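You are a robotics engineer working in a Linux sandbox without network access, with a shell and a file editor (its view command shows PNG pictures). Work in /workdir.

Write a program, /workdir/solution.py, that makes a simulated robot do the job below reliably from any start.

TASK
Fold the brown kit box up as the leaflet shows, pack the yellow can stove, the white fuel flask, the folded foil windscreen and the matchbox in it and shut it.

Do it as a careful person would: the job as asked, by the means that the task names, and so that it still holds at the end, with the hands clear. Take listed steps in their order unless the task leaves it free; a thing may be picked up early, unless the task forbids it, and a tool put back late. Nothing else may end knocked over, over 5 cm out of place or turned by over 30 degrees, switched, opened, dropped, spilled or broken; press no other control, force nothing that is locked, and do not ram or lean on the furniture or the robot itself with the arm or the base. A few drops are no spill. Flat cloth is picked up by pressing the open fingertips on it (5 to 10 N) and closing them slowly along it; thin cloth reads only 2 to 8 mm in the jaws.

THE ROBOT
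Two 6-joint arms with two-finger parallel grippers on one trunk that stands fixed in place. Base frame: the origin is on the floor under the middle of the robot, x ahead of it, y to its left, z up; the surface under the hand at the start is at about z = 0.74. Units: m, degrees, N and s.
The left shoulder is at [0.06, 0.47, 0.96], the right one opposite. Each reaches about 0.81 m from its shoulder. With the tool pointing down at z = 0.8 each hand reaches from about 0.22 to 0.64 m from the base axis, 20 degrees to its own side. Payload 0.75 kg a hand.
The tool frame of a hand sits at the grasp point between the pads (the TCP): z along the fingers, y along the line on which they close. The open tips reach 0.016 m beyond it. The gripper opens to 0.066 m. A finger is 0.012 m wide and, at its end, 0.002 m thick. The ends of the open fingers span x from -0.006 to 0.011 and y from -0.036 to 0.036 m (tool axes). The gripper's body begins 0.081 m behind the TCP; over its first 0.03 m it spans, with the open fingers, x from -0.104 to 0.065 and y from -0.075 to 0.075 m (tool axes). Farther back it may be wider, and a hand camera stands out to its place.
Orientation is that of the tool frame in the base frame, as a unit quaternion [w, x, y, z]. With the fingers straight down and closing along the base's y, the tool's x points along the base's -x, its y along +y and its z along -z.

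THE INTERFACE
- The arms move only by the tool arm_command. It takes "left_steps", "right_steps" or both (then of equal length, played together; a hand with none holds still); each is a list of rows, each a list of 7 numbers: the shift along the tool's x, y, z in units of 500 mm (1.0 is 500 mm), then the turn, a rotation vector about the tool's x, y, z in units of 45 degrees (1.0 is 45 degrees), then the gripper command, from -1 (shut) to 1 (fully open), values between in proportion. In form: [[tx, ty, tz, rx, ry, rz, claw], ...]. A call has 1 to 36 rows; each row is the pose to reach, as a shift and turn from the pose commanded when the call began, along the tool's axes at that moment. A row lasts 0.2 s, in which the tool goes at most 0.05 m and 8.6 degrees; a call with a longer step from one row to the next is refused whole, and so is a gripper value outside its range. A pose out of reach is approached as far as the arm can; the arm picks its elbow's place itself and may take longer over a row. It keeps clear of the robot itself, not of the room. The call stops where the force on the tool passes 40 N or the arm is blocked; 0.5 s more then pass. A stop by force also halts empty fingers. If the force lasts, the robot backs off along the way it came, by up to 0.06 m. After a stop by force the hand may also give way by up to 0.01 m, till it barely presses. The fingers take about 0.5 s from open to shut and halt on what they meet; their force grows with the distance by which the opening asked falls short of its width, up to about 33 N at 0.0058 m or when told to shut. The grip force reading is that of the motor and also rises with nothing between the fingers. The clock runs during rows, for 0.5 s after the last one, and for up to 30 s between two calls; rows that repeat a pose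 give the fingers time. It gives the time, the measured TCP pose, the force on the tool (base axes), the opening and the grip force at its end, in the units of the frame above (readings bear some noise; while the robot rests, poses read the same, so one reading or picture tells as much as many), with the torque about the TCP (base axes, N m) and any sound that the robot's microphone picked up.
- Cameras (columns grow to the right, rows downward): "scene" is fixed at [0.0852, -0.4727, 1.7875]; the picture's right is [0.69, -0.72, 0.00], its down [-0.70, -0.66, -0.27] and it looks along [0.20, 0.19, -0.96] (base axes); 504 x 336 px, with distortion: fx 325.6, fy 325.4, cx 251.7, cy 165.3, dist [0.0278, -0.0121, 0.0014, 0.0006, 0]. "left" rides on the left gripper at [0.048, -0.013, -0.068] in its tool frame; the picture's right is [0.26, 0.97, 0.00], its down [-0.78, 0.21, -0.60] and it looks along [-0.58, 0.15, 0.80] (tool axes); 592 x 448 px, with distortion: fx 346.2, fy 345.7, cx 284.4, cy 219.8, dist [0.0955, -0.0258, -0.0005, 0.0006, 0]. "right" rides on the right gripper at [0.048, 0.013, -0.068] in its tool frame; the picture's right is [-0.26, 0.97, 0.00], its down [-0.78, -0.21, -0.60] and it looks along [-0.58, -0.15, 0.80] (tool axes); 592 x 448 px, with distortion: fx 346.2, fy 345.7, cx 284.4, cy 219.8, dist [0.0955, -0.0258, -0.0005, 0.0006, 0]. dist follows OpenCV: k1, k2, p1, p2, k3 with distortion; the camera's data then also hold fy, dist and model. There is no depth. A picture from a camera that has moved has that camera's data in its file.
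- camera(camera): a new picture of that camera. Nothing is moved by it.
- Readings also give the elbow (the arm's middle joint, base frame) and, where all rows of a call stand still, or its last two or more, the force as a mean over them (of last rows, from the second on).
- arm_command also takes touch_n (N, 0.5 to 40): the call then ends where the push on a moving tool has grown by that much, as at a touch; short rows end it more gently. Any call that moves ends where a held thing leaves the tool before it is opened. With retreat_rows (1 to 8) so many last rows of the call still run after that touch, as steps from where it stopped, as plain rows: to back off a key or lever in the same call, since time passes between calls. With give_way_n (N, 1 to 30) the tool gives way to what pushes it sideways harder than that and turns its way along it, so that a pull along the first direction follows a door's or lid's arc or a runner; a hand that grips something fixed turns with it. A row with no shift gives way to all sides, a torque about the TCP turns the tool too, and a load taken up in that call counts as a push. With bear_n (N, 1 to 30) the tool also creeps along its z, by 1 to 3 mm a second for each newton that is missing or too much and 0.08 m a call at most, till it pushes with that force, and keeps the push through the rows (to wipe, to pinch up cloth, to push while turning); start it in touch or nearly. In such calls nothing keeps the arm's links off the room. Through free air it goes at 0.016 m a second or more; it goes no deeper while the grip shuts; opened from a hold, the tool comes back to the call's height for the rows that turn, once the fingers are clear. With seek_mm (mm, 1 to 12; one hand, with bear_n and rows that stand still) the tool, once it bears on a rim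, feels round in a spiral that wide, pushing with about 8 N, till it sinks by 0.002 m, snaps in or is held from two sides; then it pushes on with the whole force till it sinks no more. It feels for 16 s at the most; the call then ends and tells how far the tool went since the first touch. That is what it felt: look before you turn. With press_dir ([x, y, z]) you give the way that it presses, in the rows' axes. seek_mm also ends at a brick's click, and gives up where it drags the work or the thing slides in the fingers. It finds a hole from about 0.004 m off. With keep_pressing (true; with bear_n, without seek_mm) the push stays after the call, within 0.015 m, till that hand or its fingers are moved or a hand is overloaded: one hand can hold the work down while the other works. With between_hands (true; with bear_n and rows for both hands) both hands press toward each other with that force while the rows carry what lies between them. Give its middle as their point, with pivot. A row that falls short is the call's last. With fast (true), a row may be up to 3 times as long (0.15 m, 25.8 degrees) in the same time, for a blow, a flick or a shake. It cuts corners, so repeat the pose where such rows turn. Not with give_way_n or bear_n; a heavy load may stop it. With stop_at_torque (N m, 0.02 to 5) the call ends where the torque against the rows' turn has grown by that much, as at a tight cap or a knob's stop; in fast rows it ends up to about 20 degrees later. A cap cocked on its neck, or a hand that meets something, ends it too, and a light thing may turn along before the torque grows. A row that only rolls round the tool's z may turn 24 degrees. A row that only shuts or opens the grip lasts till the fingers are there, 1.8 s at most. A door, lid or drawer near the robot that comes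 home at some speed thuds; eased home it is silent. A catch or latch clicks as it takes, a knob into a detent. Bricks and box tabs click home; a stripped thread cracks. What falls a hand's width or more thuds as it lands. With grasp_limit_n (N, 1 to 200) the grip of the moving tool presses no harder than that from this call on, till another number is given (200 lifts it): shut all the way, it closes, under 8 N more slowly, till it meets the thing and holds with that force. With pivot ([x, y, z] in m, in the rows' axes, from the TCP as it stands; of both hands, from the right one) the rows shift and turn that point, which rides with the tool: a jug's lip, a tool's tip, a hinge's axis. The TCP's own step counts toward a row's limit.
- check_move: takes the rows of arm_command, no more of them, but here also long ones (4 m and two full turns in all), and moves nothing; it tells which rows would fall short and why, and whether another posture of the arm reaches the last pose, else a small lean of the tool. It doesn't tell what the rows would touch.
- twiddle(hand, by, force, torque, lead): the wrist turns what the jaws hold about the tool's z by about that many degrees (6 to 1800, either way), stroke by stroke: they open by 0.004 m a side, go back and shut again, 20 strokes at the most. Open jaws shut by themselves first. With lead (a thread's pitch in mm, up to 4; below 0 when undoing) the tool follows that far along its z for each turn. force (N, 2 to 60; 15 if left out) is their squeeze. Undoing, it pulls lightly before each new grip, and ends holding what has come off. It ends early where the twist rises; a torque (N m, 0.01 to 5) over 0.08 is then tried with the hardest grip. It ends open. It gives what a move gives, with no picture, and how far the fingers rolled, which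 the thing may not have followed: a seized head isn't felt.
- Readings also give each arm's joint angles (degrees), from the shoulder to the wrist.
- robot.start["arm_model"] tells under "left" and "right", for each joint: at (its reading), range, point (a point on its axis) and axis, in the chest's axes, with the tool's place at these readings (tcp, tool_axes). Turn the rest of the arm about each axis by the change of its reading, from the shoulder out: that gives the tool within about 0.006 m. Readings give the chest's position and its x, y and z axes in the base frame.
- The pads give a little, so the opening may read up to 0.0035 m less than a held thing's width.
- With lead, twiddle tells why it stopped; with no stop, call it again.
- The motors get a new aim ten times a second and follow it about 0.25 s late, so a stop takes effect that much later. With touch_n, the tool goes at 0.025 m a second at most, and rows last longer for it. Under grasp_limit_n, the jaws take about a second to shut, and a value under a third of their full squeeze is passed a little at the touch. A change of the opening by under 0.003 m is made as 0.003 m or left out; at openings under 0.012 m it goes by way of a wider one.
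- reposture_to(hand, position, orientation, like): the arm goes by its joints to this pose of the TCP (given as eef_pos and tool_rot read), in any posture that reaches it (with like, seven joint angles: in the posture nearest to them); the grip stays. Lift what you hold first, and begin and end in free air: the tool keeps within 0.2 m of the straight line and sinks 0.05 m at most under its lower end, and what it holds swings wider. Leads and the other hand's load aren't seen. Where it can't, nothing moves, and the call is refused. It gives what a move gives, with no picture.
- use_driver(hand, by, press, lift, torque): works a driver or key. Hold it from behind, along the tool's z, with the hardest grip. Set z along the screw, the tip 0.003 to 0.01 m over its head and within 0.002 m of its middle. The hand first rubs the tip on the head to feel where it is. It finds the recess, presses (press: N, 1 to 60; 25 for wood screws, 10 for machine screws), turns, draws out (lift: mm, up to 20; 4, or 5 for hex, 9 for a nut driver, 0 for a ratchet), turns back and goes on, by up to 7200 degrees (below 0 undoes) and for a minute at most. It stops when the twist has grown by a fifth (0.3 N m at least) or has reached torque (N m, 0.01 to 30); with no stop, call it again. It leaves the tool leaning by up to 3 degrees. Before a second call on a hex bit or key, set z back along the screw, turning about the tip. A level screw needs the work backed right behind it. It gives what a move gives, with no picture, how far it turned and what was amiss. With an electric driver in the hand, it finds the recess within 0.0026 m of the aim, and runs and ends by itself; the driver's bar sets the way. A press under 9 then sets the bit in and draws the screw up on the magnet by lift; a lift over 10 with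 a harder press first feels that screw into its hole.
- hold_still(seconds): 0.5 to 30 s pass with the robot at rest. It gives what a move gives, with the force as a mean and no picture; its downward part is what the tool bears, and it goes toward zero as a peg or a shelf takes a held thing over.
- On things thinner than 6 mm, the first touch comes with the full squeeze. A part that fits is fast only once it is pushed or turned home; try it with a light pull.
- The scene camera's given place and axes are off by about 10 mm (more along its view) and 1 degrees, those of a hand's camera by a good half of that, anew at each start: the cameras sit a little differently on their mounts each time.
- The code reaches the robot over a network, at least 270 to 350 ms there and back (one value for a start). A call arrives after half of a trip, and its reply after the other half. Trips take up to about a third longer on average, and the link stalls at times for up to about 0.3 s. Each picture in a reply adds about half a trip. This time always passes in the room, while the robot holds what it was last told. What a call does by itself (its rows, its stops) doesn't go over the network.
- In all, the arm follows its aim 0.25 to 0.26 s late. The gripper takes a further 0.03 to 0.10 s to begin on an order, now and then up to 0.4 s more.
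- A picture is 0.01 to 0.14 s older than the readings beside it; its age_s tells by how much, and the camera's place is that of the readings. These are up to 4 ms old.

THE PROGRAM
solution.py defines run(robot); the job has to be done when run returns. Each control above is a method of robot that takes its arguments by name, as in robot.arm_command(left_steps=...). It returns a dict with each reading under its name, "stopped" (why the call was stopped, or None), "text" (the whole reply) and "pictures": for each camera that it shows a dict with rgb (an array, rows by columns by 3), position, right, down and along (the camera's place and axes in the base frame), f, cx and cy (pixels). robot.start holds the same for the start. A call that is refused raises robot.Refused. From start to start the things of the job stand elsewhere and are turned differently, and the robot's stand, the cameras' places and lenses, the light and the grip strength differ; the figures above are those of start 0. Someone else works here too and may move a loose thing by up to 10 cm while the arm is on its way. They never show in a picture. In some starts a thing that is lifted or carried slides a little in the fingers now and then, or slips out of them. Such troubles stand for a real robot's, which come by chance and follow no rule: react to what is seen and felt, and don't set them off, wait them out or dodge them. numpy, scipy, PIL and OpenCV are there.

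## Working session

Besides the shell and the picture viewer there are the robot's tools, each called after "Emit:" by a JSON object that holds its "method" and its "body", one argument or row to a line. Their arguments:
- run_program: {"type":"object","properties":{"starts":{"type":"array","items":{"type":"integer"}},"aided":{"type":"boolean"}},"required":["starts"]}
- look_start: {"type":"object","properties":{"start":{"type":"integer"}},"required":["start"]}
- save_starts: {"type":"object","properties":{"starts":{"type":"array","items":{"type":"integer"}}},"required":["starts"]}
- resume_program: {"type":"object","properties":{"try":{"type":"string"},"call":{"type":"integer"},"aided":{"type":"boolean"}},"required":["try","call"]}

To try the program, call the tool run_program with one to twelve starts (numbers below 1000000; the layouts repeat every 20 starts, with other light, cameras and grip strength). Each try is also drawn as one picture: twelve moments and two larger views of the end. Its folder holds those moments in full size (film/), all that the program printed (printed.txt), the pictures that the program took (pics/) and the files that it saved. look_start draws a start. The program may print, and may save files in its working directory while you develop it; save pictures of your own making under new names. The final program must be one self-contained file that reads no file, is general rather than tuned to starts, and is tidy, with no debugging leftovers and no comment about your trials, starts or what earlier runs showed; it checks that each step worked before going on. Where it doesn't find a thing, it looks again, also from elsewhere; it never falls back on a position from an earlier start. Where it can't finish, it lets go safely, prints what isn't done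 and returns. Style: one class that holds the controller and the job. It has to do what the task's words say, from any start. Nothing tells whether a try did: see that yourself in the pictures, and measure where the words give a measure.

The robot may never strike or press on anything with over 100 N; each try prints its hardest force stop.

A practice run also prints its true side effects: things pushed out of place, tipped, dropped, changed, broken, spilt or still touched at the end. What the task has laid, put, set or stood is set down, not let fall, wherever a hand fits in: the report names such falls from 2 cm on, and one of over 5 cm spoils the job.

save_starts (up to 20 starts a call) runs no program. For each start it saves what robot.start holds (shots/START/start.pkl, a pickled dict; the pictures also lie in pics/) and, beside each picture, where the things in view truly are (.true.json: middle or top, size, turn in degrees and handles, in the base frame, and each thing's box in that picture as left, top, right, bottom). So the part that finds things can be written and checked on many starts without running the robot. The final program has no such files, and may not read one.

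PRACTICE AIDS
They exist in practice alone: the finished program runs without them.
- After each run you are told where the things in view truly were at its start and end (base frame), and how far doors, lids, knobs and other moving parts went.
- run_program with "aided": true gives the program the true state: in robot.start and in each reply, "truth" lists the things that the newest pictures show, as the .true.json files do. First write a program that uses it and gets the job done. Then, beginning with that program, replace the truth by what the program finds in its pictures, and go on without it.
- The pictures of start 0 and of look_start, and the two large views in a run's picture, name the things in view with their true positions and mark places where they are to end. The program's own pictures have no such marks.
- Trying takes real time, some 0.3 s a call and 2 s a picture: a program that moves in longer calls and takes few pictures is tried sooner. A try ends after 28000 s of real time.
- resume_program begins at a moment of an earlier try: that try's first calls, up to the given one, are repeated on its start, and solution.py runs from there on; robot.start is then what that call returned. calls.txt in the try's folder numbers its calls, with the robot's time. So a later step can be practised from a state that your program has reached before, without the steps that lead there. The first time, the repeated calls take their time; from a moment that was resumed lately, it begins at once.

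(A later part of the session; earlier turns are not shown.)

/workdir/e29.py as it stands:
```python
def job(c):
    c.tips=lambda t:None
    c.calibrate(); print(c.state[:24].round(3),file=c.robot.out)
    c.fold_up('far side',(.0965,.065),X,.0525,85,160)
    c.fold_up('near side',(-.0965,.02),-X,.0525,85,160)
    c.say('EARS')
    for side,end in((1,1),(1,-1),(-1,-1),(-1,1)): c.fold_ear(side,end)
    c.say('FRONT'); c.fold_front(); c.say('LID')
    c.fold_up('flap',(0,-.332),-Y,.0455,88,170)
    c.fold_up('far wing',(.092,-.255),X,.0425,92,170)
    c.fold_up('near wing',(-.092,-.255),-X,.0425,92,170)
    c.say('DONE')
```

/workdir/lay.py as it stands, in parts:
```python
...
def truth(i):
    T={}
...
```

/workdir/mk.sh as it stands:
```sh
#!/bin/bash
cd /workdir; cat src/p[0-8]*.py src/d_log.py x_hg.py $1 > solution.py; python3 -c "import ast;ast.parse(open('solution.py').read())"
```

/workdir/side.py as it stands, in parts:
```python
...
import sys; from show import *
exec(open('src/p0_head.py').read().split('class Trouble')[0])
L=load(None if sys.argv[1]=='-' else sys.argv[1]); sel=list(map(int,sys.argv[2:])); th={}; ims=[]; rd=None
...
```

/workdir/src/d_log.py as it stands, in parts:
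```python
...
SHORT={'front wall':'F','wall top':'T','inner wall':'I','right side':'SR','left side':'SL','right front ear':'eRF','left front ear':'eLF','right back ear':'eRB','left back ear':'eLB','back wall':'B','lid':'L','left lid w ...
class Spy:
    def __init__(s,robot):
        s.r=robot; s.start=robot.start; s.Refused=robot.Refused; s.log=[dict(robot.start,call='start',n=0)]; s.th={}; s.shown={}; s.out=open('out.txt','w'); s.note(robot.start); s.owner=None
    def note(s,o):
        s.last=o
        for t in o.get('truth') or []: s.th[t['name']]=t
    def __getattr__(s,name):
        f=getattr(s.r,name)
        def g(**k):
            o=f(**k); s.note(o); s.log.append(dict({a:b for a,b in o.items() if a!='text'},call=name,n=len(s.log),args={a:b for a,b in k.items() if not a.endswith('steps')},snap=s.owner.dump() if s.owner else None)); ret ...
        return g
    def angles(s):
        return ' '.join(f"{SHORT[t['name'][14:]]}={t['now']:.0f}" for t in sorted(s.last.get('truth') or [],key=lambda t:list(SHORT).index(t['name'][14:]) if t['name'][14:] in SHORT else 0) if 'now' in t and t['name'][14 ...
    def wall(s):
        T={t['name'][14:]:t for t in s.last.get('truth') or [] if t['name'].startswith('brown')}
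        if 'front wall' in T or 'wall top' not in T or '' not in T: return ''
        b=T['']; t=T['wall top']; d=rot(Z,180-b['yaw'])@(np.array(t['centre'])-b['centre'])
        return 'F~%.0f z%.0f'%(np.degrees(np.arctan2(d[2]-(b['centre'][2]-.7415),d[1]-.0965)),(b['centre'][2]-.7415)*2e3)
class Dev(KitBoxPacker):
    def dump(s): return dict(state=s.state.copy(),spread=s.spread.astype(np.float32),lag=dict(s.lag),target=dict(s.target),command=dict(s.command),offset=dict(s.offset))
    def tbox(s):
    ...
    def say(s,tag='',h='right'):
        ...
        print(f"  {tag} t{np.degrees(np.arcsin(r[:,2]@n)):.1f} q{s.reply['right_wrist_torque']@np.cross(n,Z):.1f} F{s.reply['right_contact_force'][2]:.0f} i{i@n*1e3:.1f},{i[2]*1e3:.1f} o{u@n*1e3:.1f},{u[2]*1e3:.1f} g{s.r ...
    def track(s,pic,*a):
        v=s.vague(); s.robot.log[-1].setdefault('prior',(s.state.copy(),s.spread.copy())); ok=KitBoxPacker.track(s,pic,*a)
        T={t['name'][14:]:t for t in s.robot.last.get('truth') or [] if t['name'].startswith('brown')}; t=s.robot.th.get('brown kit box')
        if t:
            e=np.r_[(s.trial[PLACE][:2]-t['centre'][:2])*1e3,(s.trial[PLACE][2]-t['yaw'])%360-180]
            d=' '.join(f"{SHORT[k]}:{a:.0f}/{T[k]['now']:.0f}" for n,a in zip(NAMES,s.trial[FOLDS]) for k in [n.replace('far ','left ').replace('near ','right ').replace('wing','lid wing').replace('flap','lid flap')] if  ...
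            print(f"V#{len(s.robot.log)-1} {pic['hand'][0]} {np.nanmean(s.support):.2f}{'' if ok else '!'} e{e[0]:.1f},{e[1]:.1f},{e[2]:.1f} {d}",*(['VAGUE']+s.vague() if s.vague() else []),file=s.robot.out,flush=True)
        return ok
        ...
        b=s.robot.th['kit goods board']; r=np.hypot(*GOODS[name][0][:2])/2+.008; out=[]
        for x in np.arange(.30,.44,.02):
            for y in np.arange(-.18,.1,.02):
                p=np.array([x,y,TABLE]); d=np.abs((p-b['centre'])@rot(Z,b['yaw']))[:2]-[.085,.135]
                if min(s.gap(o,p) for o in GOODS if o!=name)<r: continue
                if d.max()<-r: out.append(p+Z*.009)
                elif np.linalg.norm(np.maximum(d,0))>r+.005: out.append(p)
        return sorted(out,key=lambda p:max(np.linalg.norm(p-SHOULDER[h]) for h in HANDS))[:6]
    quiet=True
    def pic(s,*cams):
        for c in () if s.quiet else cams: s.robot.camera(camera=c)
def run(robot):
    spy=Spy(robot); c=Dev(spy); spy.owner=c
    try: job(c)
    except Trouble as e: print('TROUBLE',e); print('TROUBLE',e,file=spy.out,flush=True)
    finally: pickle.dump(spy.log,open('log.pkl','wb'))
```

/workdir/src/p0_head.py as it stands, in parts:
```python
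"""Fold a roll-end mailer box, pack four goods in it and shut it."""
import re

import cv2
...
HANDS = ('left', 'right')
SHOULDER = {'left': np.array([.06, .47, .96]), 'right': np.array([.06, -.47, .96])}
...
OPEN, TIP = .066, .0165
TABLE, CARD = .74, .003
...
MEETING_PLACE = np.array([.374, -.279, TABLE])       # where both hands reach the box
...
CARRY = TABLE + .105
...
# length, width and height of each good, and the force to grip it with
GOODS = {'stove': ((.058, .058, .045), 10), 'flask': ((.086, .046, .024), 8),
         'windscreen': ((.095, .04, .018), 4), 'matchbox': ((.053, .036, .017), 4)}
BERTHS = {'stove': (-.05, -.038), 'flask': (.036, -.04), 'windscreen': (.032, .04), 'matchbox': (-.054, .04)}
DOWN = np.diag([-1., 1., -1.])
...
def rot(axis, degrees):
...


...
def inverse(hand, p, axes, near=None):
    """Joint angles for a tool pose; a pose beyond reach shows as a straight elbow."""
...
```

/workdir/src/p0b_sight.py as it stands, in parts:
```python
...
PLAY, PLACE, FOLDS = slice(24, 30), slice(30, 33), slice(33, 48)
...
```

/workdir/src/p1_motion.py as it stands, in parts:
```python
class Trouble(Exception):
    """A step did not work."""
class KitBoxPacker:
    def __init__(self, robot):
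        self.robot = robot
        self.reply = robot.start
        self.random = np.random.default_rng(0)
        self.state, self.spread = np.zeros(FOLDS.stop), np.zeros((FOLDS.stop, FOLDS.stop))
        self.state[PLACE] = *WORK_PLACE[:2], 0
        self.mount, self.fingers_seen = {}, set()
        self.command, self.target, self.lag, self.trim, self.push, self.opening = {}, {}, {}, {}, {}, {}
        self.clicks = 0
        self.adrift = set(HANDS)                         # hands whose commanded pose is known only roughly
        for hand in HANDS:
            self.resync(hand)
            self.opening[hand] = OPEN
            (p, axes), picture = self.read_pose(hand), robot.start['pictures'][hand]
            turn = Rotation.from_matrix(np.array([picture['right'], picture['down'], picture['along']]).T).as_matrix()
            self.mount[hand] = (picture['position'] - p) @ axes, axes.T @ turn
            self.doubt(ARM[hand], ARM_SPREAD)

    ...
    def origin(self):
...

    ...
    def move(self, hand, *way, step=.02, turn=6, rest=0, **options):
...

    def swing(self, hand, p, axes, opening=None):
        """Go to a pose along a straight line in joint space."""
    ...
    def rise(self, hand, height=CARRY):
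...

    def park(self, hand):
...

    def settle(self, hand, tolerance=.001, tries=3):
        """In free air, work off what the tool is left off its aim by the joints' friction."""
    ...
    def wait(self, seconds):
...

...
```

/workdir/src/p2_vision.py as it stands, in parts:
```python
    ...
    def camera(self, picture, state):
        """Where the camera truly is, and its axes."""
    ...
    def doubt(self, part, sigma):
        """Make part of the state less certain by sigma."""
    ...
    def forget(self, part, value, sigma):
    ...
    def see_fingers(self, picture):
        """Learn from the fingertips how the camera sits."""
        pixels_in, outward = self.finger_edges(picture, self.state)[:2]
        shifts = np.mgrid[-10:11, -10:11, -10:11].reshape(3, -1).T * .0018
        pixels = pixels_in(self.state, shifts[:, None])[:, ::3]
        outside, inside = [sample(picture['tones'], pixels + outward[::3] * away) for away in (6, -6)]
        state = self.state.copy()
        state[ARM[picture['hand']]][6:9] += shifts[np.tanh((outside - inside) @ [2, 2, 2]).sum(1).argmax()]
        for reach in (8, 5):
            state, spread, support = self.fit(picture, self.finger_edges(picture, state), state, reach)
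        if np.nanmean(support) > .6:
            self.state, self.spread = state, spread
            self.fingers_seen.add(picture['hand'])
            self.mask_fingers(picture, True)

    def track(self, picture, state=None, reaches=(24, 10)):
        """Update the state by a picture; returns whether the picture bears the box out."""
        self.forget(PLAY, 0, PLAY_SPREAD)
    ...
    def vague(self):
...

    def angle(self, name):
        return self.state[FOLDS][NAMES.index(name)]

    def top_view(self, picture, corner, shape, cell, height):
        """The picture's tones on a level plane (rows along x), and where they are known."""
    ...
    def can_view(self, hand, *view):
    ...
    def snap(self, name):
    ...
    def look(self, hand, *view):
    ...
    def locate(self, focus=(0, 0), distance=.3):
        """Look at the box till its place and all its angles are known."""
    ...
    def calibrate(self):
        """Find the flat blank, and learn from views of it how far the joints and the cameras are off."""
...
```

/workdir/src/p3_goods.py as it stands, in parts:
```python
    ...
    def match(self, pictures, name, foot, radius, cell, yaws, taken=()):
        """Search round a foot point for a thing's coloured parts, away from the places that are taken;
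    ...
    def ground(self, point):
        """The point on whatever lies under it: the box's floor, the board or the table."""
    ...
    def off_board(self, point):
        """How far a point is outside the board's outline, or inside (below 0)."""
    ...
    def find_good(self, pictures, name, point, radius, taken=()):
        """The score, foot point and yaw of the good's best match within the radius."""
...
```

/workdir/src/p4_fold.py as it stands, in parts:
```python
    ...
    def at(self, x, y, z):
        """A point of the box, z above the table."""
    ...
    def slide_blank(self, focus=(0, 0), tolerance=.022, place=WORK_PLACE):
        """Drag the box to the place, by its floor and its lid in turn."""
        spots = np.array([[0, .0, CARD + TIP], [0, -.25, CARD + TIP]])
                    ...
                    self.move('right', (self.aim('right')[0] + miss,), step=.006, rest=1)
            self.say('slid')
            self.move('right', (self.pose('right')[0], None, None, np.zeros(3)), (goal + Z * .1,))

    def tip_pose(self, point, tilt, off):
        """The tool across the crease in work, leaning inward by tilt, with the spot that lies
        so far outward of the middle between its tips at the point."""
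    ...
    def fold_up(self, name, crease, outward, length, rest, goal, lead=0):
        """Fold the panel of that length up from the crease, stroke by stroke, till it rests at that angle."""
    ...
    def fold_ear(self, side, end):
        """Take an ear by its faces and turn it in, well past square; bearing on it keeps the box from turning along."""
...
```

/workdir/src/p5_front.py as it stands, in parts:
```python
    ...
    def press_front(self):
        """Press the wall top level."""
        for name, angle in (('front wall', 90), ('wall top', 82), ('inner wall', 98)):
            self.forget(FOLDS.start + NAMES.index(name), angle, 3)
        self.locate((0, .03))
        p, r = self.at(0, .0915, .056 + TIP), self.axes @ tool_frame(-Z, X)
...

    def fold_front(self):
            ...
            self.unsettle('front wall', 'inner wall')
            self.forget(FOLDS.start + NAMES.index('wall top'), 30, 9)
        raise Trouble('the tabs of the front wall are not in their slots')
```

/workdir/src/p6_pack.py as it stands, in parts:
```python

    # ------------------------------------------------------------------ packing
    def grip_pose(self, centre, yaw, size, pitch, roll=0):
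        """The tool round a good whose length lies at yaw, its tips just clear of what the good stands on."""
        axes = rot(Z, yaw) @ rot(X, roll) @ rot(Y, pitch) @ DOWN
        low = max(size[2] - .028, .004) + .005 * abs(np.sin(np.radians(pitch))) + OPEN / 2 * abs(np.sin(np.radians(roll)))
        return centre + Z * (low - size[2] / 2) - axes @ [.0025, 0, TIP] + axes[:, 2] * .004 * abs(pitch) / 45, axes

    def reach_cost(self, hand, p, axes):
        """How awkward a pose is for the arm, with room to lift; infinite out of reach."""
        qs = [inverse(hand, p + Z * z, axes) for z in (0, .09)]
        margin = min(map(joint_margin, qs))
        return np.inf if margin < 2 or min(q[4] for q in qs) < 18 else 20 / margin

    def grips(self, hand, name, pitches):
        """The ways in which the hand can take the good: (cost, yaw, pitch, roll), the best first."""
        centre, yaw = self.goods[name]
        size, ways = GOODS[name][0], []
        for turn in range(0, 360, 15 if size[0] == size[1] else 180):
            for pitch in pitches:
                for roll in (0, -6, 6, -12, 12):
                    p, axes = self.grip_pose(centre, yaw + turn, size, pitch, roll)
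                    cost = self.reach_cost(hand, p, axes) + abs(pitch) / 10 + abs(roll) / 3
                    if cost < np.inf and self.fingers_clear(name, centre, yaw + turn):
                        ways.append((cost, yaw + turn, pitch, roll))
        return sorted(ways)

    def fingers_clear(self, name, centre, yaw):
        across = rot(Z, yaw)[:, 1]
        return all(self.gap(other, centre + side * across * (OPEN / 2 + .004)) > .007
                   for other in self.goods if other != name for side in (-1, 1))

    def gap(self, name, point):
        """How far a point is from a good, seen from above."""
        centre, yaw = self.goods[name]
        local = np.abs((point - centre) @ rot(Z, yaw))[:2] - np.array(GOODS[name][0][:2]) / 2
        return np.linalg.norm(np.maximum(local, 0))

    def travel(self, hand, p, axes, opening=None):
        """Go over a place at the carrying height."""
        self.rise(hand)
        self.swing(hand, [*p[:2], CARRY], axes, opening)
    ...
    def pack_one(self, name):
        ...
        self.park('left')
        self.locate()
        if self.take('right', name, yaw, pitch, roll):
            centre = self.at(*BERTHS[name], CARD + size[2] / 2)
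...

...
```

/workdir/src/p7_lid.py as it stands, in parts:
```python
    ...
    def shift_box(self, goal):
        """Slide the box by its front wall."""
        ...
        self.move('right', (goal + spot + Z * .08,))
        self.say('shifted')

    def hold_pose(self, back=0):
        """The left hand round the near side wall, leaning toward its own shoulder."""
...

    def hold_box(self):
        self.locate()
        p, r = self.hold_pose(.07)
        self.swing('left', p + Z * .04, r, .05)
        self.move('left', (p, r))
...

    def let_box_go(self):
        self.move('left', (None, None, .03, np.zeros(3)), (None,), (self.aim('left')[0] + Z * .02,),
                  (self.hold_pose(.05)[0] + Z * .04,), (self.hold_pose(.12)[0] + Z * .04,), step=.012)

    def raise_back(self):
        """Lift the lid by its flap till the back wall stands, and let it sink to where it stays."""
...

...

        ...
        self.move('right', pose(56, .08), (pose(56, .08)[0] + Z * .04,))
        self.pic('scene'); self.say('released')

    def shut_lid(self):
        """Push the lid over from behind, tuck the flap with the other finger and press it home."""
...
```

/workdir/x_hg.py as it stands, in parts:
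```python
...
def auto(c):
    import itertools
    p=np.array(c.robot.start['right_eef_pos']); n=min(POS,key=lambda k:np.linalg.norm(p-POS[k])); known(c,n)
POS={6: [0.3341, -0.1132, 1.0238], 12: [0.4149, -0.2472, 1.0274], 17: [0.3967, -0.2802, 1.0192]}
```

```bash
cd /workdir && cat t12.py; echo ------; cat t13.py; echo -----; cat lay.py; ls runs | tail -8
```

```text
from hv import *
N={'stove':'yellow can stove','flask':'white fuel flask','windscreen':'folded foil windscreen','matchbox':'matchbox'}
D=('099_start1','099_start23','099_start44','099_start67','099_start88','099_start110')
def calib(d):
    L=loadrun(d); c=make(L); list(pics(c,L)); t=c.th['brown kit box']; c.forget(PLACE,[*t['centre'][:2],t['yaw']%360-180],[.0005,.0005,.3]); c.card={}
    for h in('right','left'):
        for o,k,p in pics(c,L,[h]):
            if o['tag'] not in('high','cal'): continue
            p=c.develop(p,h)
            if h not in c.fingers_seen: c.see_fingers(p); c.track(p,c.find_box(p),(40,24,10)); v,kn=c.top_view(p,c.origin[:2]-.07,(35,35),.004,.743); c.card[h]=np.median(v[kn],0)
            else: c.track(p,None,(40,16))
    return c,L
if __name__=='__main__':
  ims=[]; np.set_printoptions(precision=2)
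  for d in D:
    c,L=calib(d); print(d,c.card['left'],c.card['right']); row={}
    for o,k,p in pics(c,L,['left']):
        if o['tag'] in N:
            p=c.develop(p,'left'); t=c.th[N[o['tag']]]; g=np.dstack([*(np.mgrid[:240,:160][::1]-np.array([120,80])[:,None,None])*.0005,np.zeros((240,160))])@rot(Z,t['yaw']).T+[*t['centre'][:2],t['foot_top_z'][1]]
            px=project(p,c.camera(p,c.state),g); im=sample(p['rgb'],px).copy(); T=sample(p['tones'],px)-c.card['left']*[0,1,1]
            a,b=np.array(GOODS[o['tag']][0][:2])*1000; cv2.rectangle(im,(int(80-b),int(120-a)),(int(80+b),int(120+a)),(0,255,0),1); row[o['tag']]=im
            f=lambda x,y:np.median(T[120+2*x-5:120+2*x+5,80+2*y-5:80+2*y+5].reshape(-1,3),0)
            if o['tag']=='flask': print(' white',f(-30,0),f(20,0),'cap',f(37,0),f(-37,0),'board',f(0,35))
            if o['tag']=='stove': print(' top',f(0,18),'yellow',T.reshape(-1,3)[np.argsort(T[...,2].ravel())[-600]])
            if o['tag']=='windscreen': print(' foil',f(25,0),f(-25,5),'band',T[105:135,70:90].mean(1)[T[105:135,70:90,0].mean(1).argmin()])
    ims+=[row.get(k,np.zeros((240,160,3),np.uint8)) for k in N]
  save(grid(ims,8))
------
from t12 import *
ims=[]; np.set_printoptions(precision=0)
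for d in D:
    c,L=calib(d); c.card_tone={h:v[1:] for h,v in c.card.items()}
    P=[c.develop(p,'left') for o,k,p in pics(c,L,['left']) if o['tag']=='survey']; out=[]; t0=time.time()
    s,*c.board=c.match(P,'board',np.array([.44,.1,TABLE]),.22,.005,range(0,180,4)); f,y=c.board; t=c.th['kit goods board']; out.append(f"B {s:.2f} {(f-t['centre'])[:2]*1e3} {(y-t['yaw']+90)%180-90:.0f}")
    ims.append(np.uint8(255*c.mosaic(P,'dull',np.array([.15,-.25]),200,.003,.749))[...,None].repeat(3,2)); taken=[]
    def rep(n,s,f,y): t=c.th[N[n]]; return f"{n[0]} {s:.2f} {(f-[*t['centre'][:2],t['foot_top_z'][0]])*1e3} {0 if n=='stove' else (y-t['yaw']+90)%180-90:.0f}"
    for n in ('stove','flask','matchbox','windscreen'):
        s,f,y=c.find_good(P,n,np.array([.45,.08,0]),.28,taken); taken.append(f); out.append(rep(n,s,f,y)+' 2nd %.2f'%c.find_good(P,n,np.array([.45,.08,0]),.28,taken)[0])
    print(d[9:],' | '.join(out),f'{time.time()-t0:.1f}s')
    print('     ',*[rep(o['tag'],*c.find_good([c.develop(p,'left')],o['tag'],np.array(c.th[N[o['tag']]]['centre']),.04)) for o,k,p in pics(c,L,['left']) if o['tag'] in N])
save(grid(ims,6))
# coverage
G=np.dstack([*np.meshgrid(np.arange(.25,.66,.015),np.arange(-.2,.36,.015)),np.zeros((38,28))+.76]).reshape(-1,3); p=P[0]; C=[]
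for x in np.arange(.3,.6,.05):
  for y in np.arange(-.1,.3,.05):
    for b in range(-120,61,30):
      for l in(-20,-10,0):
        v=(np.array([x,y,TABLE]),.42,b,l)
        if c.can_view('left',*v):
            t,r=c.view_pose('left',*v); cam=t+r@c.mount['left'][0],r@c.mount['left'][1]; fr=cv2.erode(p['free'],np.ones((21,21)))
            dd=np.linalg.norm(G-cam[0],axis=1); C.append(((x,y,b,l),(sample(fr,project(p,cam,G)[:,None])[:,0]>.99)&((cam[0][2]-.76)/dd>.74)))
cov=np.zeros(len(G))
for k in range(4):
    v,m=max(C,key=lambda a:(a[1]*.15**cov).sum()); cov+=m; print([round(float(a),2) for a in v],(cov>0).mean().round(2),(cov>1).mean().round(2))
-----
from dev import *
import glob
ims=[]
def truth(i):
    T={}
    for f in glob.glob(f'shots/{i}/pics/*.true.json'):
        d=json.load(open(f)); d=d if isinstance(d,list) else d.get('things',d)
        for t in d: T[t['name']]=t
    return T
if __name__=='__main__':
  names=set()
  for i in range(20):
    s=pickle.load(open(f'shots/{i}/start.pkl','rb')); T=truth(i); names|=set(T)
    im=ortho(s['pictures']['scene'],(0,0),0,xr=(0,.9),yr=(-1,.45),res=.003,z=.74).copy()
    px=lambda x,y:(int((.45-y)/.003),int((.9-x)/.003))
    from t_track import E
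    b=T['brown kit box']; B=Rz(b['yaw']-180)[:2,:2]
    for a,c,k in E:
        if k=='o': cv2.line(im,px(*(B@a+b['centre'][:2])),px(*(B@c+b['centre'][:2])),(255,0,0),1)
    cv2.circle(im,px(.06,-.47),int(.585/.003),(0,255,255),1); cv2.circle(im,px(.06,.47),int(.75/.003),(0,255,0),1)
    cv2.putText(im,str(i),(5,25),0,.9,(0,255,0),2); ims.append(im)
  save(grid(ims,4)); print([n for n in names if not n.startswith('brown')])
099_start1
099_start110
099_start23
099_start44
099_start67
099_start88
100_start23
100_start44
```

```bash
cd /workdir && python3 - <<'E'
from lay import *
import numpy as np
for n in range(20):
    T=truth(n)
    T=T if isinstance(T,dict) else {t['name']:t for t in T}
    s=f'{n:2d} '
    for k in ('kit goods board','yellow can stove','white fuel flask','folded foil windscreen','matchbox'):
        t=T.get(k)
        s+=f"{k.split()[-1][:5]} {t['centre'][0]:.2f},{t['centre'][1]:.2f},{t['yaw']:4.0f} | " if t else '-- | '
    print(s)
print([ (k,np.round(t['centre'],2).tolist(),np.round(t.get('size',0),2).tolist()) for k,t in T.items() if not k.startswith('brown kit box ')])
E
```

```text
 0 board 0.40,0.02,  30 | stove 0.32,0.07,  30 | flask 0.40,0.02,  30 | winds 0.44,-0.06,  30 | match 0.39,0.12, 120 | 
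 1 board 0.42,0.12,  33 | stove 0.34,0.17,  33 | flask 0.42,0.11,  33 | winds 0.47,0.04,  33 | match 0.41,0.21, 123 | 
 2 board 0.46,0.10, 134 | stove 0.43,0.01, 134 | flask 0.46,0.10, 134 | winds 0.53,0.16, 134 | match 0.37,0.07,-136 | 
 3 board 0.46,0.05, 120 | stove 0.40,-0.03, 120 | flask 0.46,0.05, 120 | winds 0.53,0.10, 120 | match 0.36,0.04,-150 | 
 4 board 0.47,0.04,-179 | stove 0.51,-0.04,-179 | flask 0.47,0.05,-179 | winds 0.47,0.13,-179 | match 0.42,-0.04, -89 | 
 5 board 0.50,0.12, 124 | stove 0.45,0.04, 124 | flask 0.51,0.12, 124 | winds 0.58,0.17, 124 | match 0.41,0.11,-146 | 
 6 board 0.42,0.17, 160 | stove 0.43,0.08, 160 | flask 0.42,0.18, 160 | winds 0.45,0.26, 160 | match 0.35,0.11,-110 | 
 7 -- | stove 0.51,0.05, 138 | flask 0.54,0.14, 138 | winds 0.59,0.20, 138 | match 0.45,0.10,-132 | 
 8 board 0.34,0.04,   1 | stove 0.30,0.12,   1 | flask 0.34,0.03,   1 | winds 0.34,-0.05,   1 | match 0.39,0.12,  91 | 
 9 board 0.52,0.14, -50 | stove 0.56,0.23, -50 | flask 0.52,0.14, -50 | winds 0.45,0.08, -50 | match 0.61,0.16,  40 | 
10 board 0.45,0.08, 131 | stove 0.41,-0.01, 131 | flask 0.45,0.08, 131 | winds 0.52,0.14, 131 | match 0.36,0.05,-139 | 
11 board 0.44,0.16, 118 | stove 0.38,0.08, 118 | flask 0.44,0.16, 118 | winds 0.52,0.20, 118 | match 0.34,0.15,-152 | 
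12 board 0.51,0.06,-105 | stove 0.60,0.07,-105 | flask 0.50,0.06,-105 | winds 0.42,0.08,-105 | match 0.58,-0.01, -15 | 
13 board 0.47,0.14, -88 | stove 0.56,0.18, -88 | flask 0.47,0.14, -88 | winds 0.38,0.14, -88 | match 0.56,0.10,   2 | 
14 board 0.44,0.16,  81 | stove 0.35,0.14,  81 | flask 0.44,0.16,  81 | winds 0.53,0.15,  81 | match 0.36,0.22, 171 | 
15 board 0.41,0.13,  24 | stove 0.34,0.20,  24 | flask 0.42,0.13,  24 | winds 0.45,0.05,  24 | match 0.42,0.23, 114 | 
16 board 0.42,0.09,  -5 | stove 0.39,0.18,  -5 | flask 0.42,0.09,  -5 | winds 0.42,0.00,  -5 | match 0.48,0.17,  85 | 
17 -- | stove 0.40,-0.04, 110 | flask 0.47,0.03, 110 | winds 0.55,0.05, 110 | match 0.37,0.04,-160 | 
18 board 0.44,-0.01, 120 | stove 0.39,-0.09, 120 | flask 0.45,-0.01, 120 | winds 0.52,0.04, 120 | match 0.34,-0.01,-150 | 
19 board 0.44,0.25,-109 | stove 0.54,0.26,-109 | flask 0.44,0.25,-109 | winds 0.36,0.28,-109 | match 0.51,0.18, -19 | 
[('brown kit box', [0.33, -0.15, 0.74], [0.19, 0.19, 0.0]), ('yellow can stove', [0.54, 0.26, 0.77], [0.06, 0.06, 0.04]), ('white fuel flask', [0.44, 0.25, 0.76], [0.09, 0.05, 0.02]), ('folded foil windscreen', [0.36, 0.28, 0.76], [0.1, 0.04, 0.02]), ('matchbox', [0.51, 0.18, 0.76], [0.05, 0.04, 0.02]), ('kit goods board', [0.44, 0.25, 0.75], [0.17, 0.28, 0.02])]
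```

```bash
cd /workdir && python3 - <<'E'
import re
def sub(f,a,b,n=1):
    s=open(f).read(); assert s.count(a)>=1,(f,a); open(f,'w').write(s.replace(a,b) if n==0 else s.replace(a,b,n))
sub('src/p0_head.py',"BERTHS = {'stove': (-.05, -.038), 'flask': (.036, -.04), 'windscreen': (.032, .04), 'matchbox': (-.054, .04)}",
"""BERTHS = {'stove': (-.048, -.04), 'flask': (.033, -.042), 'windscreen': (.03, .036), 'matchbox': (-.053, .036)}
# two rounds of views over the table: the point looked at, the bearing and the lean
SURVEYS = [[(.4, .2, -90, -20), (.4, .1, -120, -20), (.35, .05, -30, -10), (.35, .25, 0, -20)],
           [(.5, .2, -30, 0), (.48, .05, -50, 0), (.35, .15, -60, 0), (.35, -.05, -75, 0)]]""")
sub('src/p0_head.py',"""GOODS = {'stove': ((.058, .058, .045), 10), 'flask': ((.086, .046, .024), 8),
         'windscreen': ((.095, .04, .018), 4), 'matchbox': ((.053, .036, .017), 4)}""",
"""GOODS = {'stove': ((.058, .058, .045), 10), 'flask': ((.086, .046, .024), 8),
         'matchbox': ((.053, .036, .017), 4), 'windscreen': ((.095, .04, .018), 4)}""")
sub('src/p1_motion.py',"self.mount, self.fingers_seen = {}, set()","self.mount, self.card_tone, self.fingers_seen = {}, {}, set()\n        self.board, self.goods = (np.array([.44, .1, TABLE]), 0), {}")
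sub('src/p2_vision.py',"""        self.state, self.spread = state, spread
        for name in vague:""","""        self.state, self.spread = state, spread
        if picture['hand'] not in self.card_tone:
            view, known = self.top_view(picture, self.origin[:2] - .06, (30, 30), .004, TABLE + CARD)
            if known.mean() > .3:
                self.card_tone[picture['hand']] = np.median(view[known], 0)[1:]
        for name in vague:""")
sub('src/p4_fold.py',"""            self.say('slid')
""","""            self.say('slid')
            yaw = self.state[PLACE][2] + turn
            self.state[PLACE] = *(self.pose('right')[0] - rot(Z, yaw) @ spots[i])[:2], yaw
            self.doubt(PLACE, np.array([.1, .1, 70]) * np.linalg.norm(shift))
""")
s=open('src/p3_goods.py').read()
s+='''
    def survey(self):
        """Find the goods, wherever they lie: in the box or on the table."""
        self.park('left')
        self.locate()
        self.goods = {}
        self.collect([self.look('right', self.origin, .26, bearing) for bearing in (0, 90)], self.origin, .075, GOODS)
        for views in SURVEYS:
            if len(self.goods) < len(GOODS):
                self.park('right')
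                views = [(np.array([x, y, TABLE]), .42, *angles) for x, y, *angles in views]
                pictures = [self.look('left', *view) for view in views if self.can_view('left', *view)]
                self.park('left')
                score, *board = self.match(pictures, 'board', np.array([.44, .1, TABLE]), .22, .005, range(0, 180, 4))
                self.board = board if score > .45 else self.board
                self.collect(pictures, np.array([.45, .08, TABLE]), .28, GOODS)
        for y in (-.2, -.4, -.6):
            if len(self.goods) < len(GOODS):
                point = np.array([.4, y, TABLE])
                self.collect([self.look('right', point, .42, bearing) for bearing in (0, 70)], point, .2, GOODS)
        for name in GOODS:
            if name not in self.goods:
                raise Trouble(f'the {name} is not to be seen')

    def collect(self, pictures, point, radius, names):
        """Note those of the goods not yet found that the pictures show within the radius."""
        for name in names:
            if name not in self.goods:
                score, foot, yaw = self.find_good(pictures, name, point, radius, [foot for foot, _ in self.goods.values()])
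                self.sayg(name, score, foot, yaw)
                if score > .42:
                    self.goods[name] = foot, yaw

    def spot(self, hand, name):
        """Look for the good under the hand; returns whether it is there."""
        foot, yaw = self.goods[name]
        others = [self.goods[other][0] for other in self.goods if other != name]
        score, foot, new_yaw = self.find_good([self.snap(hand)], name, foot, .04, others)
        self.sayg(name, score, foot, new_yaw)
        if score > .45:
            self.goods[name] = foot, yaw if name == 'stove' else yaw + (new_yaw - yaw + 90) % 180 - 90
        return score > .45
'''
open('src/p3_goods.py','w').write(s)
open('src/p6_pack.py','w').write('''
    # ------------------------------------------------------------------ packing
    def grip_pose(self, name, foot, yaw, pitch, roll=0):
        """The tool round a good, closing across the direction yaw, its tips just clear of what the good stands on."""
        axes = rot(Z, yaw) @ rot(X, roll) @ rot(Y, pitch) @ DOWN
        low = max(GOODS[name][0][2] - .028, .004) + np.abs(np.sin(np.radians([pitch, roll]))) @ [.005, .025]
        return foot + Z * low - axes @ [.0025, 0, TIP - .004 * abs(pitch) / 45], axes

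    def reach_cost(self, hand, p, axes):
        """How awkward a pose is for the arm, with room to lift; infinite out of reach."""
        qs = [inverse(hand, p + Z * z, axes) for z in (0, .09)]
        margin = min(map(joint_margin, qs))
        return np.inf if margin < 2 or min(q[4] for q in qs) < 18 or p[0] < .26 else 20 / margin

    def width(self, name, turn):
        """How wide a good is for fingers that are so far turned from closing across it."""
        return GOODS[name][0][1 - round(turn / 90) % 2]

    def grips(self, hand, name, turns, pitches):
        """The ways in which the hand can take the good: (cost, turn, pitch, roll), the best first."""
        (foot, yaw), ways = self.goods[name], []
        for turn in range(0, 360, 15) if name == 'stove' else turns:
            room = self.finger_room(name, foot, yaw + turn, self.width(name, turn))
            if self.width(name, turn) < OPEN - .005 and room > .003:
                for pitch, roll in itertools.product(pitches, (0, -6, 6, -12, 12)):
                    cost = self.reach_cost(hand, *self.grip_pose(name, foot, yaw + turn, pitch, roll))
                    ways.append((cost + abs(pitch) / 10 + abs(roll) / 2 + .01 / room, turn, pitch, roll))
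        return sorted(way for way in ways if way[0] < np.inf)

    def finger_room(self, name, foot, yaw, width):
        """How far the opened fingers stay from the other goods."""
        across = rot(Z, yaw)[:, 1] * (min(width + .018, OPEN) / 2 + .004)
        return min(self.gap(other, foot + side * across) for other in self.goods if other != name for side in (-1, 1))

    def gap(self, name, point):
        """How far a point is from a good, seen from above."""
        foot, yaw = self.goods[name]
        if name == 'stove':
            return np.linalg.norm((point - foot)[:2]) - GOODS[name][0][0] / 2
        return np.linalg.norm(np.maximum(np.abs((point - foot) @ rot(Z, yaw))[:2] - np.array(GOODS[name][0][:2]) / 2, 0))

    def take(self, hand, name, turn, pitch, roll):
        """Pick the good up; returns whether it is in the hand."""
        def pose():
            foot, yaw = self.goods[name]
            return self.grip_pose(name, foot, yaw + turn, pitch, roll)

        (_, _, height), force = GOODS[name]
        width, (p, axes) = self.width(name, turn), pose()
        self.rise(hand)
        for _ in range(3):
            self.swing(hand, p + Z * (height + .065), axes, OPEN)
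            aimed = p
            if not self.spot(hand, name) or self.reach_cost(hand, *pose()) == np.inf:
                return False
            p, axes = pose()
            if np.linalg.norm(p - aimed) < .012:
                break
        self.move(hand, (p + Z * (min(height, .028) + .004), axes, min(width + .018, OPEN)), step=.015)
        self.settle(hand)
        stopped = self.move(hand, (p, axes), step=.008, rest=1)
        self.say('down', hand)
        if not stopped and self.pose(hand)[0][2] < p[2] + .007:
            self.move(hand, (None, None, 0), grasp_limit_n=force, rest=6)
            self.say('gripped', hand)
            if abs(self.reply[hand + '_width'] - width + .001) < .005:
                self.move(hand, ([*p[:2], CARRY],), step=.015, carrying=True)
                return self.reply[hand + '_width'] > width - .008
        self.move(hand, (None, None, min(width + .018, OPEN)), rest=2)
        return False

    def put(self, hand, name, foot, yaw, turn, pitch):
        """Set the good down with its length at yaw; returns whether it stayed in the hand till then."""
        width, (p, axes) = self.width(name, turn), self.grip_pose(name, foot, yaw + turn, pitch)
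        self.swing(hand, [*p[:2], CARRY], axes)
        self.settle(hand, .002)
        if self.reply[hand + '_width'] < width - .008:
            return False
        self.move(hand, (p + Z * .03,), step=.012)
        self.settle(hand, .002, 1)
        self.move(hand, (p - Z * .001,), step=.006, rest=1)
        self.say('set', hand)
        held = self.reply[hand + '_width'] > width - .008
        self.move(hand, (None, None, min(width + .012, OPEN)), rest=3)
        self.move(hand, (p + Z * .03,), ([*p[:2], CARRY],), step=.015)
        self.goods[name] = foot, yaw
        return held

    def free_spots(self, name):
        """Places between the arms, wholly on the board or off it, that leave the good room all round."""
        radius = np.hypot(*GOODS[name][0][:2]) / 2 + .008
        spots = [self.ground(np.array([x, y, 0])) for x in np.arange(.3, .45, .02) for y in np.arange(-.2, .11, .02)]
        spots = [spot for spot in spots if abs(self.off_board(spot)) > radius
                 and np.abs((spot - self.origin) @ self.axes)[:2].max() > .12 + radius
                 and all(self.gap(other, spot) > radius + .005 for other in self.goods if other != name)]
        return sorted(spots, key=lambda spot: max(np.linalg.norm(spot - SHOULDER[hand]) for hand in HANDS))[:6]

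    def relay(self, name):
        """Bring a good that the right hand can't pack from where it is to a free spot that it reaches well."""
        def second_cost(spot, yaw):
            return min(self.reach_cost('right', *self.grip_pose(name, spot, yaw + turn, 0)) for turn in (0, 180))

        places = [(second_cost(spot, yaw), spot, yaw) for spot in self.free_spots(name) for yaw in range(0, 360, 30)
                  if self.finger_room(name, spot, yaw, self.width(name, 0)) > .008]
        plans = [(cost + second + self.reach_cost(hand, *self.grip_pose(name, spot, yaw + turn, pitch)),
                  hand, (turn, pitch, roll), (spot, yaw, turn, pitch)) for hand in HANDS
                 for cost, turn, pitch, roll in self.grips(hand, name, range(0, 360, 90), range(-40, 41, 10))[:8]
                 for second, spot, yaw in places if second < np.inf]
        cost, hand, grip, place = min(plans, key=lambda plan: plan[0], default=(np.inf, None, None, None))
        if cost == np.inf:
            raise Trouble(f'the {name} is out of reach')
        self.park('right' if hand == 'left' else 'left')
        done = self.take(hand, name, *grip) and self.put(hand, name, *place)
        self.park(hand)
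        return done

    def pack_one(self, name):
        """Bring a good to its berth, or nearer to it; returns whether that went as planned."""
        ways = self.grips('right', name, (0, 180), (-10, 0, 10))
        if not ways:
            return self.relay(name)
        _, turn, pitch, roll = ways[0]
        self.park('left')
        self.locate()
        foot, along = self.at(*BERTHS[name], CARD), self.state[PLACE][2]
        yaw = min((along, along + 180), key=lambda yaw: self.reach_cost('right', *self.grip_pose(name, foot, yaw, pitch)))
        return self.take('right', name, turn, pitch, roll) and self.put('right', name, foot, yaw, 0, pitch)

    def loose_goods(self):
        """The goods that are not in the box, the nearest to the right arm first."""
        loose = [name for name, (foot, _) in self.goods.items() if np.abs((foot - self.origin) @ self.axes)[:2].max() > .08]
        return sorted(loose, key=lambda name: np.linalg.norm(self.goods[name][0] - SHOULDER['right']))

    def pack(self):
        for _ in range(10):
            self.survey()
            if not self.loose_goods():
                return
            for _ in range(10):
                if not self.loose_goods() or not self.pack_one(self.loose_goods()[0]):
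                    break
        raise Trouble('the goods are not all packed')
''')
sub('src/p0_head.py',"import re\n","import itertools\nimport re\n")
sub('src/p7_lid.py',"""        self.say('shifted')
""","""        self.say('shifted')
        self.forget(PLACE, [*goal[:2], 0], [.006, .006, 4])
""")
sub('src/p7_lid.py',"""(self.hold_pose(.12)[0] + Z * .04,), step=.012)""","""(self.hold_pose(.19)[0] + Z * .03,), step=.02)""")
sub('src/p7_lid.py',"""        self.pic('scene'); self.say('released')
""","""        self.pic('scene'); self.say('released')
        self.expect({'back wall': 36, 'lid': 10, 'flap': 71}, 8)
""")
sub('src/p7_lid.py',"""        self.locate()
        self.outward = -self.axes[:, 1]""","""        self.locate((0, -.08), .38)
        self.outward = -self.axes[:, 1]""")
sub('src/p7_lid.py',"""    def hold_box(self):
        self.locate()
""","""    def hold_box(self):
        self.locate((0, -.03), .38)
        self.park('right')
""")
sub('src/p7_lid.py',"""        self.locate()
        flap =""","""        self.locate((0, -.15), .34)
        flap =""")
s=open('src/p7_lid.py').read()
s+='''
    def close(self):
        self.shift_box(MEETING_PLACE + [-.004, .007, 0])
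        for _ in range(4):
            self.hold_box()
            if self.angle('back wall') < 15:
                self.raise_back()
            if self.shut_lid():
                self.expect({'back wall': 85, 'lid': 85}, 12)
            else:
                self.expect({'back wall': 26, 'lid': 30, 'flap': 66}, 12)
            self.park('left')
            self.locate((0, 0), .38)
            if self.angle('back wall') + self.angle('lid') > 175:
                return
        raise Trouble('the lid is not shut')

    # ------------------------------------------------------------------ the job
    def fold_sides(self):
        self.fold_up('far side', (.0965, .065), X, .0525, 85, 160)
        self.fold_up('near side', (-.0965, .02), -X, .0525, 85, 160)

    def fold_ears(self):
        for side, end in ((1, 1), (1, -1), (-1, -1), (-1, 1)):
            self.fold_ear(side, end)

    def fold_lid_edges(self):
        self.fold_up('flap', (0, -.332), -Y, .0455, 88, 170)
        self.fold_up('far wing', (.092, -.255), X, .0425, 92, 170)
        self.fold_up('near wing', (-.092, -.255), -X, .0425, 92, 170)
'''
open('src/p7_lid.py','w').write(s)
sub('src/p2_vision.py',"""    def angle(self, name):""","""    def expect(self, angles, sigma):
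        \"\"\"These panels should stand at about these angles now.\"\"\"
        for name, angle in angles.items():
            self.forget(FOLDS.start + NAMES.index(name), angle, sigma)

    def angle(self, name):""")
sub('src/p5_front.py',"""        for name, angle in (('front wall', 90), ('wall top', 82), ('inner wall', 98)):
            self.forget(FOLDS.start + NAMES.index(name), angle, 3)
""","""        self.expect({'front wall': 90, 'wall top': 82, 'inner wall': 98}, 3)
""")
sub('src/p5_front.py',"""            self.forget(FOLDS.start + NAMES.index('wall top'), 30, 9)
""","""            self.expect({'wall top': 30}, 9)
""")
s=open('src/d_log.py').read()
a=s.index("    def track(s,pic"); b=s.index("    quiet=True")
s=s[:a]+'''    oracle=False; gauge=np.zeros(3)
    def true_angles(s):
        T={t['name'][14:]:t for t in s.robot.last.get('truth') or [] if t['name'].startswith('brown')}
        return {n:T[k]['now'] for n in NAMES for k in [n.replace('far ','left ').replace('near ','right ').replace('wing','lid wing').replace('flap','lid flap')] if k in T and 'now' in T[k]}
    def track(s,pic,*a):
        v=s.vague(); s.robot.log[-1].setdefault('prior',(s.state.copy(),s.spread.copy())); t=s.robot.th.get('brown kit box'); A=s.true_angles()
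        if t: tp=np.r_[t['centre'][:2],t['yaw']%360-180]; pe=(s.state[PLACE]-tp-s.gauge)*[1e3,1e3,1]
        if s.oracle and t:
            if np.abs(pe/[6,6,2]).max()>1: s.forget(PLACE,tp+s.gauge,[.005,.005,1.5])
            s.expect({n:x for n,x in A.items() if n in v or abs(x-s.angle(n))>4},2); a=()
        ok=KitBoxPacker.track(s,pic,*a)
        if t:
            e=(s.trial[PLACE]-tp)*[1e3,1e3,1]
            if ok and pic['hand']=='right' and not s.oracle: s.gauge=s.trial[PLACE]-tp
            d=' '.join(f"{SH[i]}:{x:.0f}/{A[n]:.0f}" for i,(n,x) in enumerate(zip(NAMES,s.trial[FOLDS])) if n in A and (n in v or abs(x-A[n])>3.5))
            print(f"V#{len(s.robot.log)-1} {pic['hand'][0]} {np.nanmean(s.support):.2f}{'' if ok else '!'} p{pe[0]:.0f},{pe[1]:.0f},{pe[2]:.0f} e{e[0]:.1f},{e[1]:.1f},{e[2]:.1f} {d}",*(['VAGUE']+s.vague() if s.vague() else []),file=s.robot.out,flush=True)
        return ok
    NAMES={'stove':'yellow can stove','flask':'white fuel flask','windscreen':'folded foil windscreen','matchbox':'matchbox'}
    def sayg(s,name,score,foot,yaw):
        t=s.robot.th.get(s.NAMES[name],dict(centre=np.zeros(3),yaw=0)); e=(foot-t['centre'])*1e3
        print(f"G#{len(s.robot.log)-1} {name} {score:.2f} at {foot[0]:.3f},{foot[1]:.3f} e{e[0]:.0f},{e[1]:.0f},{(yaw-t['yaw']+90)%180-90:.0f}",file=s.robot.out,flush=True)
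'''+s[b:]
s=s.replace("class Spy:","SH='floor SL SR eLF eLB eRF eRB F T I B L wL wR fl'.split()\nclass Spy:")
s=s.replace("offset=dict(s.offset))","goods=dict(s.goods),board=s.board,card_tone=dict(s.card_tone),trim=dict(s.trim),push=dict(s.push),opening=dict(s.opening),mount=s.mount,adrift=set(s.adrift),gauge=s.gauge)")
s=s.replace("""    finally: pickle""","""    except Exception:
        import traceback; traceback.print_exc(file=spy.out); print(traceback.format_exc()[-400:]); spy.out.flush()
    finally: pickle""")
open('src/d_log.py','w').write(s)
open('e30.py','w').write('''def job(c):
    c.tips=lambda t:None
    c.calibrate(); c.oracle=True
    for f in (c.fold_sides,c.fold_ears,c.fold_front,c.fold_lid_edges,c.pack,c.close):
        c.say('STEP '+f.__name__); f()
    c.park('right'); c.wait(20); c.robot.camera(camera='scene'); c.robot.shown={}; c.say('DONE'); print('done')
''')
E
./mk.sh e30.py
```

```text
(no output)
```

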